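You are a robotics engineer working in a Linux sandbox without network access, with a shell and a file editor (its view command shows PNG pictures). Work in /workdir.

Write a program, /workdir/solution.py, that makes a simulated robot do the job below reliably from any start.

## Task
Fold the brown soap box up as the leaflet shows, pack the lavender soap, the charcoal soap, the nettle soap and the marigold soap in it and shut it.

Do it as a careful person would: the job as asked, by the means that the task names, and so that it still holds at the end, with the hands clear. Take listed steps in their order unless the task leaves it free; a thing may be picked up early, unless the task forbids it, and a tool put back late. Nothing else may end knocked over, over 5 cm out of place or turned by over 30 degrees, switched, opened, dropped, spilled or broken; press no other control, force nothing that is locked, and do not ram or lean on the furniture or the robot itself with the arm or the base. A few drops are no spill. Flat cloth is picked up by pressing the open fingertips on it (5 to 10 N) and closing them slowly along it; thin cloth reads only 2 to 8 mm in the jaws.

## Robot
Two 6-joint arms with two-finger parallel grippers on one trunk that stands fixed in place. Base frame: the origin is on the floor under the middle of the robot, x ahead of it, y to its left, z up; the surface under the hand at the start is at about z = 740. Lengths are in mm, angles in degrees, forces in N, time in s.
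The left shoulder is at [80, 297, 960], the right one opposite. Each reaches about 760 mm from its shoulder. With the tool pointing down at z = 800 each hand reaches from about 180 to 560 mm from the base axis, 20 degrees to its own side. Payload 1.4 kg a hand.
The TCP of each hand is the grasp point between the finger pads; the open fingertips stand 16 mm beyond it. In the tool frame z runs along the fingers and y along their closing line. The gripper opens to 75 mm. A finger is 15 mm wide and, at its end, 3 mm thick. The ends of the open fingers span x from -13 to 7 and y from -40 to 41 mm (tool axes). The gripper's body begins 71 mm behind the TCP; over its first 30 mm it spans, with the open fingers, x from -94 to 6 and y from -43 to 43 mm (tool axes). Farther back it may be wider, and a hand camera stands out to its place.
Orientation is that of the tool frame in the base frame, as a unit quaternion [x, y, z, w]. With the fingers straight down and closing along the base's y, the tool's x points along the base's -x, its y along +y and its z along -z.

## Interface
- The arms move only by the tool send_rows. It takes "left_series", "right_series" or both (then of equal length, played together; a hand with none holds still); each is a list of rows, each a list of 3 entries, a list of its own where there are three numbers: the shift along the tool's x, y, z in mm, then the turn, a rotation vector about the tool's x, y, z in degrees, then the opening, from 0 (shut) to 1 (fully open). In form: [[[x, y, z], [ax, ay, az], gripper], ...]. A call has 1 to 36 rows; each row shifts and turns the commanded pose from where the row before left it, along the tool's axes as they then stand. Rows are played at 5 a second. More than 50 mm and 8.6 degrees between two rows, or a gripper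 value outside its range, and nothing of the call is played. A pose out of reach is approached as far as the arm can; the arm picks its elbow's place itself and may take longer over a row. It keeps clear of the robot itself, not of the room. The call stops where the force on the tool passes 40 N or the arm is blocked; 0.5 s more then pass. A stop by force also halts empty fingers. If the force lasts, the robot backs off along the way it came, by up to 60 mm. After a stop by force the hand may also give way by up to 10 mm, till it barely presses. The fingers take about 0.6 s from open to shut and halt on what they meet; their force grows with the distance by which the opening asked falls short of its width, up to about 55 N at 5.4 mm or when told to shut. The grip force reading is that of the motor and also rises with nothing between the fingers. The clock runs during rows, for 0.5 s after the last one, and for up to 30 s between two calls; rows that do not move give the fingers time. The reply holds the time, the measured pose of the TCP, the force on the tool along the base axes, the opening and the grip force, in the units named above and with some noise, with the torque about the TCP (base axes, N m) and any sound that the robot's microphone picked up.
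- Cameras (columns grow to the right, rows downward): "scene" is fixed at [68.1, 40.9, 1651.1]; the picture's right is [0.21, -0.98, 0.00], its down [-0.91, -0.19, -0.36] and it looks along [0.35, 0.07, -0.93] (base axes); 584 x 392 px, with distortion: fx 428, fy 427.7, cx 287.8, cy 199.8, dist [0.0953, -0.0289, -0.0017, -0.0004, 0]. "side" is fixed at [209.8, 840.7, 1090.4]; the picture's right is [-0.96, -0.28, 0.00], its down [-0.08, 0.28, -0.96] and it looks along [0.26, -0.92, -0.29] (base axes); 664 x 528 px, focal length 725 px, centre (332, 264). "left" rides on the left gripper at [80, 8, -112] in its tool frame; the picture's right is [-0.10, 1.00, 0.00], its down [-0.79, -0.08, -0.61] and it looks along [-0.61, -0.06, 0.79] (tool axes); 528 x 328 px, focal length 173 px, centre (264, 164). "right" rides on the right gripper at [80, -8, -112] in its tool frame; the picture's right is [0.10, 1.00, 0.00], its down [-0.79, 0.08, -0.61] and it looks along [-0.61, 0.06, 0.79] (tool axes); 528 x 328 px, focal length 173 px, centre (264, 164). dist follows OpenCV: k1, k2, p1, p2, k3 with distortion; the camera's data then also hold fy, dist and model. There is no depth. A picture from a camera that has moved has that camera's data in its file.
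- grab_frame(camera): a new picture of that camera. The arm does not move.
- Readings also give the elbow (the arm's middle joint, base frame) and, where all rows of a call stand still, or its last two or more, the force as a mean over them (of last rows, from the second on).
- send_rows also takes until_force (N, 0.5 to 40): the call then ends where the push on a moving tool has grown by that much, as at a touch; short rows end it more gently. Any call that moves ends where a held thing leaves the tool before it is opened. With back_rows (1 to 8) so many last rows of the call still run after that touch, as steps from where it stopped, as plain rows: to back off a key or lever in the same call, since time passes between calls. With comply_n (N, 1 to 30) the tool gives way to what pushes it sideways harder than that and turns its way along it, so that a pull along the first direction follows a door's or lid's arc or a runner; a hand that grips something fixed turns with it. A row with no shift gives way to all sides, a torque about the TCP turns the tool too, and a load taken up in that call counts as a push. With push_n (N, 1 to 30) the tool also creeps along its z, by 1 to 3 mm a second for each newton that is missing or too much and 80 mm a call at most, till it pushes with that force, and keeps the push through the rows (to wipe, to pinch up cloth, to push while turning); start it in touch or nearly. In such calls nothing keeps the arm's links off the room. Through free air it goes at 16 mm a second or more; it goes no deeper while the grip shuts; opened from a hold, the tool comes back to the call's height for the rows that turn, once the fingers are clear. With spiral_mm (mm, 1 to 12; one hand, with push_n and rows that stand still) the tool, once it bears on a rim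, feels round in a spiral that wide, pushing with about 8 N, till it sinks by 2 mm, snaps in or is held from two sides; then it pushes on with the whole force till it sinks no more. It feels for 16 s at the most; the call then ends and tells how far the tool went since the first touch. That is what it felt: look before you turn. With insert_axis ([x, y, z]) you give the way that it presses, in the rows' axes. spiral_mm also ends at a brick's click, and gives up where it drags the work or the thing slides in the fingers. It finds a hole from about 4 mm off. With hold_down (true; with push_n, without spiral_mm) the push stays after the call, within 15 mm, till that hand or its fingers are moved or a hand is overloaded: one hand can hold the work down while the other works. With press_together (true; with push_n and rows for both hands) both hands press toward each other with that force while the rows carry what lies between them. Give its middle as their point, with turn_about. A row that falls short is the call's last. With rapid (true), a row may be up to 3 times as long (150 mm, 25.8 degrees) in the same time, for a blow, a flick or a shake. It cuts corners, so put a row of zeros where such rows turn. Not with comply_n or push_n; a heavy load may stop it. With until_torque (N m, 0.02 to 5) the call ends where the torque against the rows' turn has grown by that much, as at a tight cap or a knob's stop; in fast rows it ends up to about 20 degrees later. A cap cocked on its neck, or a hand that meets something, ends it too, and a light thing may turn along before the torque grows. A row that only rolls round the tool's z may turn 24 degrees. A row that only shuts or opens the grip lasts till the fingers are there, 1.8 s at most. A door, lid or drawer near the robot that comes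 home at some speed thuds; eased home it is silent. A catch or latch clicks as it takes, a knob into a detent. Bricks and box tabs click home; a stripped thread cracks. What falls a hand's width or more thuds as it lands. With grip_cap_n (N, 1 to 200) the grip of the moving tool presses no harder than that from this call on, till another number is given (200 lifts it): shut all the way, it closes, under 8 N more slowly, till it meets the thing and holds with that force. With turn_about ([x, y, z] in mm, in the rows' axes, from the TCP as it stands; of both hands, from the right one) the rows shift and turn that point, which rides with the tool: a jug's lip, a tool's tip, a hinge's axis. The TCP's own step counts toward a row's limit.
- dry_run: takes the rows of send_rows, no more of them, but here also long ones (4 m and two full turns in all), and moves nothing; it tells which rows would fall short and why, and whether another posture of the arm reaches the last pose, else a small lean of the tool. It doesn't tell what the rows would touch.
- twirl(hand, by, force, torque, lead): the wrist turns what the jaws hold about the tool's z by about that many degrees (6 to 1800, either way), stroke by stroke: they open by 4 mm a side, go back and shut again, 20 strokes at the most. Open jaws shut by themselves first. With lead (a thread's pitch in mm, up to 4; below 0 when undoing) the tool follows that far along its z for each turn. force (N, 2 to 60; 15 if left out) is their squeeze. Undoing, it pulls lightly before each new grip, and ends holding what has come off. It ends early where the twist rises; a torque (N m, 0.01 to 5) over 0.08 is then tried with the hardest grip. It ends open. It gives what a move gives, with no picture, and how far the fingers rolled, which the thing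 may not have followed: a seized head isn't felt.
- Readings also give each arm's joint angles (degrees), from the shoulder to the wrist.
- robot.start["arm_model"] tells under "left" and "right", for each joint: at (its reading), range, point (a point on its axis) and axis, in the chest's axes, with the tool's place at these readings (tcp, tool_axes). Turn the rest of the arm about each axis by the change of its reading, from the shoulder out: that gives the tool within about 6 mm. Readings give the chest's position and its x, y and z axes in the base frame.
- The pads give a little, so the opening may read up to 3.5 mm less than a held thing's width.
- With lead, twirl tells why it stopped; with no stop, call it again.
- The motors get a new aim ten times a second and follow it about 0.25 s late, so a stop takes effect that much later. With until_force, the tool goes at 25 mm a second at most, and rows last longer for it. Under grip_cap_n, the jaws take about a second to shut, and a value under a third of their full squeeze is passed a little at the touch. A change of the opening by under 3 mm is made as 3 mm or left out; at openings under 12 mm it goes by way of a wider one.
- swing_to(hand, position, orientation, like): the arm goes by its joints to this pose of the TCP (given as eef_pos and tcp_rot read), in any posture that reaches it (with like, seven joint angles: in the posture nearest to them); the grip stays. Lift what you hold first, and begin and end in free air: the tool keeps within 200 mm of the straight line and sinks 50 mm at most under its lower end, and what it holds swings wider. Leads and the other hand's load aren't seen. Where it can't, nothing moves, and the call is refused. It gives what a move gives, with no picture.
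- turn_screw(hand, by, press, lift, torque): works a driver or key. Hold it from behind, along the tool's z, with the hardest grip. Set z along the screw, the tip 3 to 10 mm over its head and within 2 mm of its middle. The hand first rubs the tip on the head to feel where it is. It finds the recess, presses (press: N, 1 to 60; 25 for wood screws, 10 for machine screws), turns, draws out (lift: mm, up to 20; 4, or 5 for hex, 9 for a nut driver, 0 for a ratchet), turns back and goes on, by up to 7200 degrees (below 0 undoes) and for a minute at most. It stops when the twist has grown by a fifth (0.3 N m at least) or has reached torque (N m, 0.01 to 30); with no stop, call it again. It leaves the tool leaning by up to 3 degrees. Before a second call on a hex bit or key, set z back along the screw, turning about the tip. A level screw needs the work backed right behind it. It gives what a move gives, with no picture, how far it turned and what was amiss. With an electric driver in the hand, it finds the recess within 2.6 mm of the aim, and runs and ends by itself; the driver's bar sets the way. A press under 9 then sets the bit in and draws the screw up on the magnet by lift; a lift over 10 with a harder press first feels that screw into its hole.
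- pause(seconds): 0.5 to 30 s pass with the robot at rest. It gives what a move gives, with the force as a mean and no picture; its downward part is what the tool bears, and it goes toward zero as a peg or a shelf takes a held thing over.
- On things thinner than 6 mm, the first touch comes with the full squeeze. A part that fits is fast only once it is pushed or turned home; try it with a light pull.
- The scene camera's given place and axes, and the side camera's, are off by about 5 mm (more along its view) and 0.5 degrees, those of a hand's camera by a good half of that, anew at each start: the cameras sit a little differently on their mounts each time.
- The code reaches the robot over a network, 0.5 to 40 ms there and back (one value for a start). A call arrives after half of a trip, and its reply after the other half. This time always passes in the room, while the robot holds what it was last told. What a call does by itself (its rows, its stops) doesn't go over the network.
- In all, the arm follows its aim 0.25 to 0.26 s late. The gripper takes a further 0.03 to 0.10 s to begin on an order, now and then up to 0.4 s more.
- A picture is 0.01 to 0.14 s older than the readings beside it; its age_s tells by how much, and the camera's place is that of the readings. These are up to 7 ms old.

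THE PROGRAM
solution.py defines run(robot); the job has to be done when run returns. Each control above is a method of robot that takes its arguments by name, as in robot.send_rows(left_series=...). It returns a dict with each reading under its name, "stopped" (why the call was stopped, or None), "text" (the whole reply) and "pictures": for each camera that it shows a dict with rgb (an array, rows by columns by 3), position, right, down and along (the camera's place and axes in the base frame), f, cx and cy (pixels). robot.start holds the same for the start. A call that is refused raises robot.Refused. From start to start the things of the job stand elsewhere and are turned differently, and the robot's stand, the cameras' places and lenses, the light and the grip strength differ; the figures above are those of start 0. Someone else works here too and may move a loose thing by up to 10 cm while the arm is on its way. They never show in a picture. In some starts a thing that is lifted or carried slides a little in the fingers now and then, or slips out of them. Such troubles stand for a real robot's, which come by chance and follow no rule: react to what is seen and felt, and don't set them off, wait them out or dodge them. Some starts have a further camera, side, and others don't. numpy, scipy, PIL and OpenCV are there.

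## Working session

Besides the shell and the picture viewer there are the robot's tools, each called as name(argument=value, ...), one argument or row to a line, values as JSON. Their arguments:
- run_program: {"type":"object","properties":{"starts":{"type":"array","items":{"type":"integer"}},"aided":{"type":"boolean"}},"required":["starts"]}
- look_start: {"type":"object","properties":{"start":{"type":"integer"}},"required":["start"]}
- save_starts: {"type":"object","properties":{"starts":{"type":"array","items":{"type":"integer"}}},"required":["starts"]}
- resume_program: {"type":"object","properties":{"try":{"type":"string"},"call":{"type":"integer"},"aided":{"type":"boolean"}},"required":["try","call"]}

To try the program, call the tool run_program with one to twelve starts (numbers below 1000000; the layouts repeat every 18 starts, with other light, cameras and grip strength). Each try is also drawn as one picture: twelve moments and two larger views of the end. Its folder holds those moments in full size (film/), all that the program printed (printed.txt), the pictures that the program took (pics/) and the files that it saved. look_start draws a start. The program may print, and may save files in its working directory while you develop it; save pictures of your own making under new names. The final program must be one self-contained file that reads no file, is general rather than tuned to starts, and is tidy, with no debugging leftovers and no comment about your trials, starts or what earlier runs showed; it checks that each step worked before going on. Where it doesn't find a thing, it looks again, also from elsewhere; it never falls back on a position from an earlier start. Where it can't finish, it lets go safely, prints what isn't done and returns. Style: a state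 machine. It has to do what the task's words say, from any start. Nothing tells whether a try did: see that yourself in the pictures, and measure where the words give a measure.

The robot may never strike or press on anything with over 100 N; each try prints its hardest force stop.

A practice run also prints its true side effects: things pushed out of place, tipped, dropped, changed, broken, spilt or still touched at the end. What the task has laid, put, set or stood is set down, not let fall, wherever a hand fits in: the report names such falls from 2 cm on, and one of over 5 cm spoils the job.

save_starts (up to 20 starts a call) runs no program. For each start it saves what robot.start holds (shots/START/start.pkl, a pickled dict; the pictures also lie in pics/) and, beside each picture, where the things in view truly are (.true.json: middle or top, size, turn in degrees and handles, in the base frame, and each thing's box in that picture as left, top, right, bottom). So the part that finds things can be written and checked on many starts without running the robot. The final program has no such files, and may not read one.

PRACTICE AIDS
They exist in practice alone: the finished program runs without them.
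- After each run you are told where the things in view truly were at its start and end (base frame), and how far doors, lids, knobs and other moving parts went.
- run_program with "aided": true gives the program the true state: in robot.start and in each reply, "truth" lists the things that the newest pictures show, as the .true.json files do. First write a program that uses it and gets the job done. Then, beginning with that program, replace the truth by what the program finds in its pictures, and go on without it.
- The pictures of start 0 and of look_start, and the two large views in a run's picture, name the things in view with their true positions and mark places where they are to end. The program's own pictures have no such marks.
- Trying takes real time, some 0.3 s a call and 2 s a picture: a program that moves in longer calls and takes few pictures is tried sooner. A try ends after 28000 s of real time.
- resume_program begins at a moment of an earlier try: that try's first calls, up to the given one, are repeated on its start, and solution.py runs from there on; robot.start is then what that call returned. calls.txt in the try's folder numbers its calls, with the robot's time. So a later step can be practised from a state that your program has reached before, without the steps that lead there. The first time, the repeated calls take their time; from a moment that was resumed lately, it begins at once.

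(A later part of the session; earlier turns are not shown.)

```bash
cd /workdir; ls; wc -l src/*.py x*.py
```

```text
__pycache__
dev.py
e.py
e1.py
e10.py
e2.py
e3.py
e4.py
e5.py
e6.py
e7.py
e8.py
e9.py
fit0.py
kin.py
lab.py
last.sh
lib0.py
mk.sh
mont.py
pics
runs
shots
solution.py
src
start0
t1.py
t2.py
t3.py
t4.py
t5.py
t6.py
t7.py
t8.py
t9.py
tab.py
v
x1.py
x2.py
x3.py
x4.py
x4_056.py
  117 src/a_geom.py
  159 src/b_arm.py
  110 src/c_view.py
  161 src/d_box.py
  112 src/e_rig.py
  104 src/y_dev.py
  104 x1.py
   75 x2.py
   31 x3.py
  117 x4.py
   96 x4_056.py
 1186 total
```

```bash
cd /workdir; cat src/a_geom.py src/b_arm.py
```

```text
import cv2
import numpy as np
from scipy.ndimage import map_coordinates
from scipy.optimize import least_squares
from scipy.spatial.transform import Rotation

TABLE = 740.0
UP = np.array([0.0, 0.0, 1.0])


class Trouble(Exception):
    """A step did not work."""


# ---------------------------------------------------------------- geometry

def vec(*values):
    return np.array(values, float)


def sin(degrees):
    return np.sin(np.radians(degrees))


def cos(degrees):
    return np.cos(np.radians(degrees))


def bearing(x, y):
    return np.degrees(np.arctan2(y, x))


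def wrap(degrees, period=360.0):
    return (degrees + period / 2) % period - period / 2


def rot(degrees):
    """The matrix of a rotation vector."""
    return cv2.Rodrigues(np.radians(np.array(degrees, float)))[0]


def unrot(matrix):
    return Rotation.from_matrix(matrix).as_rotvec(degrees=True)


def yaw(degrees):
    return rot([0, 0, degrees])


def orient(heading, pitch=0.0, roll=0.0):
    """Tool pointing down, its slanted side (-x) toward the heading.

    The fingertips lead along the heading by pitch, and to its left by roll.
    """
    return yaw(heading) @ rot([0, -pitch, 0]) @ rot([roll, 0, 0]) @ np.diag([-1.0, 1.0, -1.0])


UPPER_ARM, FOREARM, WRIST = 264.0, vec(-60, 0, 245), 74.0
HAND = vec(44, 0, 166.3)
JOINT_LOW = vec(-148, -88, 20, -88, 2, -118)
JOINT_HIGH = vec(173, 118, 175, 88, 178, 118)
JOINT_STIFFNESS = vec(78, 78, 78, 11, 11, 11)  # N m per radian


def shoulder(side):
    """side is 1 for the left arm and -1 for the right one."""
    return vec(60, 300 * side, 960)


def chain(side, q):
    """The joints' places and axes, and the tool's rotation."""
    R = yaw(-side * q[0])
    places, axes = [shoulder(side), shoulder(side) + R @ [20, 0, 0]], [-side * UP]
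    for angle, link in zip(q[1:4], (UP * UPPER_ARM, FOREARM, UP * WRIST)):
        axes.append(R[:, 1])
        R = R @ rot([0, angle, 0])
        places.append(places[-1] + R @ link)
    axes.append(-side * R[:, 0])
    R = R @ rot([side * (90 - q[4]), 0, 0]) @ yaw(-side * q[5])
    return np.array(places + places[-1:]), np.array(axes + [-side * R[:, 2]]), R


def forward(side, q):
    """Joint angles to the pose of the TCP."""
    places, _, R = chain(side, q)
    return places[-1] + R @ HAND, R


def lead(side, q, point, force):
    """How far the soft joints' command must lead for a point of the tool to exert a force."""
    places, axes, R = chain(side, q)
    levers = (places[-1] + R @ (HAND + point) - places) / 1000
    return np.degrees((np.cross(levers, force) * axes).sum(1) / JOINT_STIFFNESS)


def inverse(side, p, R):
    """Joint angles for a pose of the TCP; the elbow is straight where it is too far."""
    w = p - R @ HAND - shoulder(side)
    swing = bearing(w[0], w[1])
    Q = yaw(-swing) @ R
    z = Q[:, 2]
    dip = bearing(z[0], -z[2])
    out, up = np.hypot(w[0], w[1]) - 20 - WRIST * cos(dip), w[2] + WRIST * sin(dip)
    a, b = UPPER_ARM, np.linalg.norm(FOREARM)
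    c = np.clip(np.hypot(out, up), 30, a + b - 1e-6)
    q2 = 90 - bearing(out, up) - np.degrees(np.arccos((a * a + c * c - b * b) / (2 * a * c)))
    q3 = 180 - np.degrees(np.arccos((a * a + b * b - c * c) / (2 * a * b))) + bearing(FOREARM[2], -FOREARM[0])
    x = vec(-sin(dip), 0, -cos(dip))
    spin = bearing(Q[:, 0] @ x, Q[:, 0] @ np.cross(z, x))
    lean = np.degrees(np.arcsin(np.clip(z[1], -1, 1)))
    return vec(-side * swing, q2, q3, dip + 90 - q2 - q3, 90 + side * lean, -side * spin)


def slack(q):
    """Degrees left to the nearest joint stop."""
    return min((q - JOINT_LOW).min(), (JOINT_HIGH - q).min())


# ---------------------------------------------------------------- arms

OPENING = 75.0
TIP = 16.0
ELBOW_BEND = 50.0  # with a straighter elbow the force readings are poor


class Aim:
    """A waypoint: where a point of the tool is to be, how the tool is turned, and what it exerts there."""

    def __init__(self, place, R, gap=None, point=(0, 0, TIP), force=(0, 0, 0)):
        self.place, self.R, self.gap = np.array(place, float), R, gap
        self.point, self.force = np.array(point, float), np.array(force, float)
        self.trim = np.zeros(6)

    @property
    def tcp(self):
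        return self.place - self.R @ self.point

    def toward(self, other, t):
        here = self.tcp + self.R @ other.point
        aim = Aim(here + (other.place - here) * t, self.R @ rot(unrot(self.R.T @ other.R) * t), other.gap,
                  other.point, self.force + (other.force - self.force) * t)
        return aim.trimmed(self.trim + (other.trim - self.trim) * t)

    def trimmed(self, trim):
        """The same waypoint with the joints' commands offset."""
        aim = Aim(self.place, self.R, self.gap, self.point, self.force)
        aim.trim = trim
        return aim

    def shifted(self, by, gap=None, force=(0, 0, 0)):
        return Aim(self.place + by, self.R, gap, self.point, force)


class Arm:
    """One arm. Poses are true ones: the errors of the readings are taken out."""

    def __init__(self, name, reply):
        self.name = name
        self.side = 1 if name == "left" else -1
        self.joint_error = np.zeros(6)
        self.base_error = np.zeros(3)
        self.read(reply)
        self.gap = OPENING
        self.give_in()
        picture = reply["pictures"][name]
        p, R = self.motor_pose
        self.eye = R.T @ (np.array(picture["position"]) - p), R.T @ camera_axes(picture)
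        self.eye_shift = np.zeros(3)
        self.eye_turn = np.zeros(3)

    def read(self, reply):
        self.motor_pose = (np.array(reply[self.name + "_eef_pos"], float),
                           Rotation.from_quat(reply[self.name + "_tcp_rot"]).as_matrix())
        self.width = reply[self.name + "_width"]
        self.force = np.array(reply[self.name + "_force"], float)

    def true(self, motor_pose):
        p, R = forward(self.side, inverse(self.side, *motor_pose) + self.joint_error)
        return p + self.base_error, R

    def joints(self, p, R):
        return inverse(self.side, p - self.base_error, R) - self.joint_error

    @property
    def pose(self):
        return self.true(self.motor_pose)

    def give_in(self):
        """After a stop the command is where the arm is."""
        self.sent = self.motor_pose
        self.aim = Aim(*self.pose, point=(0, 0, 0))

    def target(self, aim):
        """Joint angles for a waypoint; far from the shoulder the tool leans, as little as will do."""
        out = aim.place - shoulder(self.side)
        axis = np.cross(out, UP) / np.hypot(out[0], out[1])

        def leaning(lean):
            R = rot(axis * lean) @ aim.R
            q = self.joints(aim.place - R @ aim.point, R)
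            return q, q[3] < JOINT_HIGH[3] - 7 and q[2] > ELBOW_BEND

        low = next((lean for lean in range(0, 70, 4) if leaning(lean)[1]), 70) - 4
        if low < 0:
            return leaning(0)[0]
        for step in (2, 1, 0.5, 0.25, 0.125):
            low += step * (not leaning(low + step)[1])
        return leaning(low + 0.125)[0]

    def command(self, aim):
        q = self.target(aim)
        return q + lead(self.side, q, aim.point, aim.force) + aim.trim

    def point(self, on_tool):
        p, R = self.pose
        return p + R @ on_tool

    def corrected(self, limit):
        """The trim that takes up what the arm lags behind its aim, worth a push of limit N at the most."""
        aim = self.aim
        trim = aim.trim + self.target(aim) - inverse(self.side, *self.motor_pose)
        return trim * min(1.0, limit / (np.abs(trim / vec(0.4, 0.4, 0.3, 1.3, 1.0, 0.5)).max() + 1e-9))

    def miss(self):
        return np.linalg.norm(self.point(self.aim.point) - self.aim.place)

    def reaches(self, aim, spare=1.0):
        return slack(self.command(aim)) > spare

    def stride(self, joints, step, turn):
        """The number of rows that a run of joint angles needs."""
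        poses = [forward(self.side, q) for q in joints]
        load = max(max(np.linalg.norm(b[0] - a[0]) / step, np.linalg.norm(unrot(a[1].T @ b[1])) / turn)
                   for a, b in zip(poses, poses[1:]))
        return max(1, int(np.ceil(load * (len(poses) - 1))))

    def rows(self, way, step=40.0, turn=8.0):
        """Rows along straight lines through the waypoints."""
        rows, gap = [], self.gap
        for aim in way:
            gap = gap if aim.gap is None else aim.gap
            count = self.stride([self.command(self.aim.toward(aim, t)) for t in np.linspace(0, 1, 5)], step, turn)
            rows += [(self.command(self.aim.toward(aim, t)), gap) for t in np.arange(1, count + 1) / count]
            self.aim = aim
        return rows

    def swing_rows(self, way):
        """Rows through the waypoints that move the joints evenly, for free air."""
        rows, q, gap = [], inverse(self.side, *self.sent), self.gap
        for aim in way:
            gap = gap if aim.gap is None else aim.gap
            end = np.clip(self.command(aim), JOINT_LOW + 1, JOINT_HIGH - 1)
            count = self.stride(np.linspace(q, end, 7), 45, 8)
            rows += [(joints, gap) for joints in np.linspace(q, end, count + 1)[1:]]
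            q, self.aim = end, aim
        return rows

    def series(self, rows):
        """The rows as send_rows takes them; the arm notes them as sent."""
        series = []
        for q, self.gap in rows:
            p, R = forward(self.side, np.clip(q, JOINT_LOW + 0.5, JOINT_HIGH - 0.5))
            p0, R0 = self.sent
            shift, spin = R0.T @ (p - p0), unrot(R0.T @ R)
            shift *= min(1.0, 49.5 / (np.linalg.norm(shift) + 1e-9))
            spin *= min(1.0, 8.5 / (np.linalg.norm(spin) + 1e-9))
            series.append([shift.tolist(), spin.tolist(), float(np.clip(self.gap / OPENING, 0, 1))])
            self.sent = p0 + R0 @ shift, R0 @ rot(spin)
        return series

    def camera(self, picture):
        """True place and axes of the hand camera for one of its pictures."""
        R = camera_axes(picture) @ self.eye[1].T
        p, R = self.true((np.array(picture["position"]) - R @ self.eye[0], R))
        return p + R @ (self.eye[0] + self.eye_shift), R @ rot(self.eye_turn) @ self.eye[1]
```

```bash
cd /workdir; cat src/c_view.py src/d_box.py
```

```text
# ---------------------------------------------------------------- pictures

def camera_axes(picture):
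    axes = np.column_stack([picture[key] for key in ("right", "down", "along")])
    return Rotation.from_matrix(axes).as_matrix()


class View:
    """A picture, its camera, and its colours relative to the bare table's."""

    def __init__(self, picture, place=None):
        self.picture = picture
        self.position, self.axes = place or (np.array(picture["position"], float), camera_axes(picture))
        rgb = cv2.GaussianBlur(np.asarray(picture["rgb"], np.float32), (0, 0), 0.6) + 4
        self.height, self.width = rgb.shape[:2]
        grey = rgb.mean(2)
        warm = np.log(rgb[..., 0] / rgb[..., 2])
        green = np.log(rgb[..., 1] / np.sqrt(rgb[..., 0] * rgb[..., 2]))
        bright = grey > np.percentile(grey, 50)
        counts, edges = np.histogram(warm[bright], np.arange(-0.5, 1.5, 0.02))
        counts = counts * (edges[:-1] < np.percentile(warm[bright], 45))
        table = bright & (abs(warm - edges[np.convolve(counts, np.ones(5), "same").argmax()] - 0.01) < 0.08)
        self.grey = grey / np.median(grey[table])
        self.warm = warm - np.median(warm[table])
        self.green = green - np.median(green[table])

    def local(self, points):
        return (np.asarray(points, float) - self.position) @ self.axes

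    def pixels(self, local):
        """Pixels of points given in the camera's axes."""
        c = self.picture
        depth = np.maximum(local[..., 2], 1.0)
        x, y = local[..., 0] / depth, local[..., 1] / depth
        if c.get("dist") is not None:
            k1, k2, p1, p2, k3 = c["dist"]
            r2 = np.minimum(x * x + y * y, 1.5)
            gain = 1 + k1 * r2 + k2 * r2 ** 2 + k3 * r2 ** 3
            x, y = (x * gain + 2 * p1 * x * y + p2 * (r2 + 2 * x * x),
                    y * gain + p1 * (r2 + 2 * y * y) + 2 * p2 * x * y)
        return np.stack([c["f"] * x + c["cx"], c.get("fy", c["f"]) * y + c["cy"]], -1)

    def project(self, points):
        return self.pixels(self.local(points))

    def shows(self, pixels, border=3):
        x, y = pixels[..., 0], pixels[..., 1]
        return (x > border) & (x < self.width - 1 - border) & (y > border) & (y < self.height - 1 - border)

    def plan(self, image, xs, ys, z):
        """An image laid out on the level z: rows go along x, columns along y."""
        points = np.stack(np.broadcast_arrays(xs[:, None], ys[None], z), -1)
        pixels = self.project(points).astype(np.float32)
        return cv2.remap(image.astype(np.float32), pixels[..., 0], pixels[..., 1], cv2.INTER_LINEAR)

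    def cardness(self):
        """1 on card, -1 on what is plainly something else, 0 where it is too dark to tell."""
        card = np.clip((self.warm - 0.28) / 0.1, -1, 1)
        card = np.minimum(card, np.clip((1.05 - self.warm) / 0.1, -1, 1))
        card = np.minimum(card, np.clip((0.22 - abs(self.green)) / 0.05, -1, 1))
        return card * (self.grey > 0.33)


def sample(image, pixels):
    return map_coordinates(image, [pixels[..., 1], pixels[..., 0]], order=1, mode="nearest")


def peak(strength, places):
    """Place and height of each row's strongest response, between the samples."""
    best = strength.argmax(1)
    near = np.clip(best[:, None] + np.arange(-2, 3), 0, len(places) - 1)
    weight = np.take_along_axis(strength, near, 1).clip(1e-6) ** 2
    return (weight * places[near]).sum(1) / weight.sum(1), strength.max(1)


def normals(view, points, along, outward):
    """Pixels of edge points, and the edges' outward normals in the picture."""
    pixels = view.project(points)
    run = view.project(points + along) - pixels
    normal = np.column_stack([-run[:, 1], run[:, 0]]) / (np.linalg.norm(run, axis=1)[:, None] + 1e-9)
    return pixels, normal * np.sign(((view.project(points + outward) - pixels) * normal).sum(1))[:, None]


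# Outlines of an open finger in the tool frame: two ends, and the way out of the finger.
FINGER_EDGES = [((-7.8, 37.5, 11.2), (-20.3, 37.5, -4.8), (0, -1, 0)),
                ((-20.3, 37.5, -4.8), (-33.6, 37.5, -26.8), (0, -1, 0)),
                ((8, 40.3, 11.2), (8, 43.5, -6.8), (0, 1, 0)),
                ((8, 43.5, -9.8), (8, 56.4, -40.8), (0, 1, 0))]


def find_eye_shift(arm, pictures):
    """How far the hand camera sits off its given place, from the open fingers' outline."""
    edges = np.array([np.array(edge) * [1, sign, 1] for edge in FINGER_EDGES for sign in (1, -1)])
    a, b, outward = np.repeat(edges, 9, 0).transpose(1, 0, 2)
    points = a + (b - a) * np.tile(np.linspace(0.1, 0.9, 9), len(edges))[:, None]
    view = View(pictures[0], arm.eye)
    grey = np.mean([View(picture).grey for picture in pictures], 0)
    shift = np.zeros(3)
    for reach in (14, 10, 6, 4, 3):
        pixels, normal = normals(view, points - shift, (b - a) / 50, outward)
        steps = np.arange(-reach - 1, reach + 1.1, 0.5)
        line = sample(grey, pixels[:, None] + normal[:, None] * steps[:, None])
        rise = line[:, 4:] - line[:, :-4]
        rough = peak(rise / (line[:, :-4] + 0.15), steps[2:-2])[0]
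        found = pixels + normal * peak(rise * (abs(steps[2:-2] - rough[:, None]) < 2.2), steps[2:-2])[0][:, None]
        shift = least_squares(lambda s: ((view.project(points - s) - found) * normal).sum(1), shift,
                              loss="cauchy", f_scale=max(0.4, reach / 6)).x
    return shift


# ---------------------------------------------------------------- the box
# Box frame: the origin is on the table under the middle of the base, u points to the lid, v to its left.

CARD = 2.6
SIDE_V, END_U, EAR_U, WALL = 91.4, 74.1, 70.8, 39.3
TOP_U, INNER_U, LID_U, FLAP_U, WING_V = -113.4, -120.3, 113.4, 251.0, 86.3

# The left half of the flat blank's outline, from the inner wall to the tuck flap.
HALF_BLANK = [(-157.5, 0), (-157.5, 32), (-160.5, 33), (-160.5, 67), (-157.5, 68), (-157.5, 85.9), (-121.4, 88.7),
              (-121.4, 118.7), (-101.5, 128.7), (-71, 128.7), (-71, 130.7), (71, 130.7), (71, 128.7),
              (97.5, 128.7), (117.3, 118.7), (117.3, 86.3), (119.2, 86.3), (126.2, 100.3), (139.3, 110.4),
              (154.4, 118), (233.5, 118), (245.3, 87.1), (251, 86.3), (251, 82.6), (282.8, 70.4), (282.8, 0)]


def mirrored(half):
    return np.array(half + [(u, -v) for u, v in half[::-1] if v], float)


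BLANK = mirrored(HALF_BLANK)


def rim(polygon, spacing=3.0):
    """Points along a clockwise outline, with its direction and outward normal there."""
    points, along = [], []
    for a, b in zip(polygon, np.roll(polygon, -1, 0)):
        length = np.linalg.norm(b - a)
        for t in np.arange(3, length - 2.99, spacing):
            points.append(a + (b - a) * t / length)
            along.append((b - a) / length)
    points, along = (np.pad(x, ((0, 0), (0, 1))) for x in (points, along))
    return points, along, np.cross(UP, along)


def panels():
    """Name: parent, flat outline, a point of the crease, and the axis that the panel folds about."""
    table = {
        "base": (None, [(-END_U, 0), (-END_U, 90), (END_U, 90), (END_U, 0)], 0, 0),
        "front": ("base", [(TOP_U, 0), (TOP_U, 88.7), (-END_U, 88.7), (-END_U, 0)], -END_U, 1),
        "top": ("front", [(INNER_U, 0), (INNER_U, 88.7), (TOP_U, 88.7), (TOP_U, 0)], TOP_U, 1),
        "inner": ("top", HALF_BLANK[:6] + [(INNER_U, 88.7), (INNER_U, 0)], INNER_U, 1),
        "back": ("base", [(END_U, 0), (END_U, 88.7), (LID_U, 88.7), (LID_U, 0)], END_U, -1),
        "lid": ("back", [(LID_U, 0), (LID_U, WING_V), (FLAP_U, WING_V), (FLAP_U, 0)], LID_U, -1),
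        "flap": ("lid", [(FLAP_U, 0)] + HALF_BLANK[-3:], FLAP_U, -1)}
    table = {name: (parent, mirrored(half), vec(u, 0, CARD / 2), vec(0, sign, 0))
             for name, (parent, half, u, sign) in table.items()}
    for side, hand in ((1, "left"), (-1, "right")):
        for name, parent, outline, u, v, axis in (
                ("side", "base", [(-71, SIDE_V), (-71, 130.7), (71, 130.7), (71, SIDE_V)], 0, SIDE_V, (side, 0, 0)),
                ("front ear", hand + " side", [(-121.4, 94)] + HALF_BLANK[7:10] + [(-71, 94)], -EAR_U, 0, (0, 1, 0)),
                ("back ear", hand + " side", [(71, 94)] + HALF_BLANK[12:15] + [(117.3, 94)], EAR_U, 0, (0, -1, 0)),
                ("wing", "lid", HALF_BLANK[16:22], 0, WING_V, (side, 0, 0))):
            outline = np.array(outline[::side], float) * [1, side]
            table[hand + " " + name] = parent, outline, vec(u, v * side, CARD / 2), vec(*axis)
    return table


PANELS = panels()


class Box:
    """Where the box lies and how far each panel is folded."""

    def __init__(self, x, y, heading):
        self.x, self.y, self.heading = x, y, heading
        self.folds = dict.fromkeys(PANELS, 0.0)

    def at(self, points):
        return np.asarray(points, float) @ yaw(self.heading).T + [self.x, self.y, TABLE]

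    def local(self, points):
        return (np.asarray(points, float) - [self.x, self.y, TABLE]) @ yaw(self.heading)

    def frames(self, folds=None):
        """For each panel the turn and shift that take its flat points to the base frame."""
        folds = {**self.folds, **(folds or {})}
        frames = {None: (yaw(self.heading), vec(self.x, self.y, TABLE))}
        for name, (parent, _, point, axis) in PANELS.items():
            (R, t), turn = frames[parent], rot(axis * folds[name])
            frames[name] = R @ turn, R @ (point - turn @ point) + t
        return frames


def find_blank(views):
    """The flat blank's rough place, by laying its shape over the table seen from above."""
    cell = 4.0
    xs, ys = np.arange(-150, 1100, cell), np.arange(-750, 750, cell)
    card = np.clip(sum(view.plan(view.cardness(), xs, ys, TABLE + CARD) for view in views), -1, 1)
    best = None
    for heading in np.arange(-180, 180, 2.0):
        corners = (BLANK @ yaw(heading)[:2, :2].T / cell + 80)[:, ::-1]
        shape = cv2.fillPoly(np.zeros((161, 161), np.uint8), [np.int32(corners * 16)], 1, shift=4)
        border = cv2.dilate(shape, np.ones((9, 9), np.uint8)) - shape
        pattern = shape / shape.sum() - 0.6 * border / border.sum()
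        score = cv2.matchTemplate(card, pattern.astype(np.float32), cv2.TM_CCORR) / 1.6
        i, j = np.unravel_index(score.argmax(), score.shape)
        if best is None or score[i, j] > best[0]:
            best = score[i, j], Box(xs[i + 80], ys[j + 80], heading)
    return best


def place_camera(view, box, rough):
    """Moves the view's camera so that the flat blank's outline fits; tells whether it did."""
    points, along, outward = rim(BLANK)
    clear = ~((abs(points[:, 1]) < 98) & (abs(abs(points[:, 0]) - 119) < 4))
    turn = yaw(box.heading)
    points, along, outward = box.at(points[clear]), along[clear] @ turn.T, outward[clear] @ turn.T
    if rough:
        card = cv2.GaussianBlur(view.cardness().astype(np.float32), (0, 0), 2)
        probes = [view.local(points[::3] + outward[::3] * d) for d in (-12, 12)]

        def fit(spin):
            inside, outside = (view.pixels(probe @ rot(spin)) for probe in probes)
            return ((sample(card, inside) - sample(card, outside)) * view.shows(inside) * view.shows(outside)).sum()

        grid = np.arange(-10, 10.1, 2)
        view.axes = view.axes @ rot(max(((a, b, c) for a in grid for b in grid for c in (-6, -3, 0, 3, 6)), key=fit))
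    for reach in (16, 12, 8, 5, 3, 2, 2):
        edge = points + np.outer(((view.position - points) * outward).sum(1) < 0, UP * CARD)
        pixels, normal = normals(view, edge, along, outward)
        steps = np.arange(-reach - 3, reach + 3.1, 0.5)
        line = pixels[:, None] + normal[:, None] * steps[:, None]
        warm, grey = sample(view.warm, line), sample(view.grey, line)
        plausible = (warm[:, :-12] > 0.3) & (warm[:, :-12] < 1) & (warm[:, 12:] < 0.25) & (grey[:, 12:] > 0.45)
        offset, strength = peak((warm[:, 4:-8] - warm[:, 8:-4]) * plausible, steps[6:-6])
        good = (strength > 0.12) & view.shows(pixels) & (view.local(edge)[:, 2] > 20)
        if good.sum() < 80:
            return False
        found, local = (pixels + normal * offset[:, None])[good], view.local(edge[good])

        def misses(x):
            return ((view.pixels((local - x[:3]) @ rot(x[3:] / 4)) - found) * normal[good]).sum(1)

        result = least_squares(lambda x: np.r_[misses(x), x * 0.03], np.zeros(6), loss="cauchy",
                               f_scale=max(0.5, reach / 4), max_nfev=8)
        view.position, view.axes = view.position + view.axes @ result.x[:3], view.axes @ rot(result.x[3:] / 4)
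    return (abs(misses(result.x)) < 0.5).sum() > max(130, 0.75 * good.sum())


def calibrate(arms, box, sightings):
    """Fits both arms' errors and the blank's place to the sightings (arm, picture, camera on the box)."""
    eye_shifts = [arm.eye_shift for arm in arms]
    start = vec(box.x, box.y, box.heading)
    spread = np.r_[np.tile([0.5, 0.6, 0.7, 5, 4, 4, 20, 20, 20, 0.7, 0.7, 0.7, 0.35, 0.35, 0.35], 2), 10, 10, 2]

    def misses(x):
        box.x, box.y, box.heading = start + x[30:]
        out = [x / spread]
        for arm, eye_shift, own in zip(arms, eye_shifts, x[:30].reshape(2, 15)):
            arm.joint_error, arm.base_error = own[:6].copy(), own[6:9].copy()
            arm.eye_shift, arm.eye_turn = eye_shift + own[9:12], own[12:].copy()
            usual = vec(380, 100 * arm.side, 820), orient(0)
            out.append((arm.true(usual)[0] - usual[0]) / 6)
        for arm, picture, (position, axes) in sightings:
            p, R = arm.camera(picture)
            out += [(p - box.at(position)) / 0.7, unrot(R @ (yaw(box.heading) @ axes).T) / 0.17]
        return np.concatenate(out)

    rest = misses(least_squares(misses, np.zeros(33), x_scale=spread, loss="soft_l1", max_nfev=25).x)
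    return np.sqrt(np.mean(rest[39:] ** 2))
```

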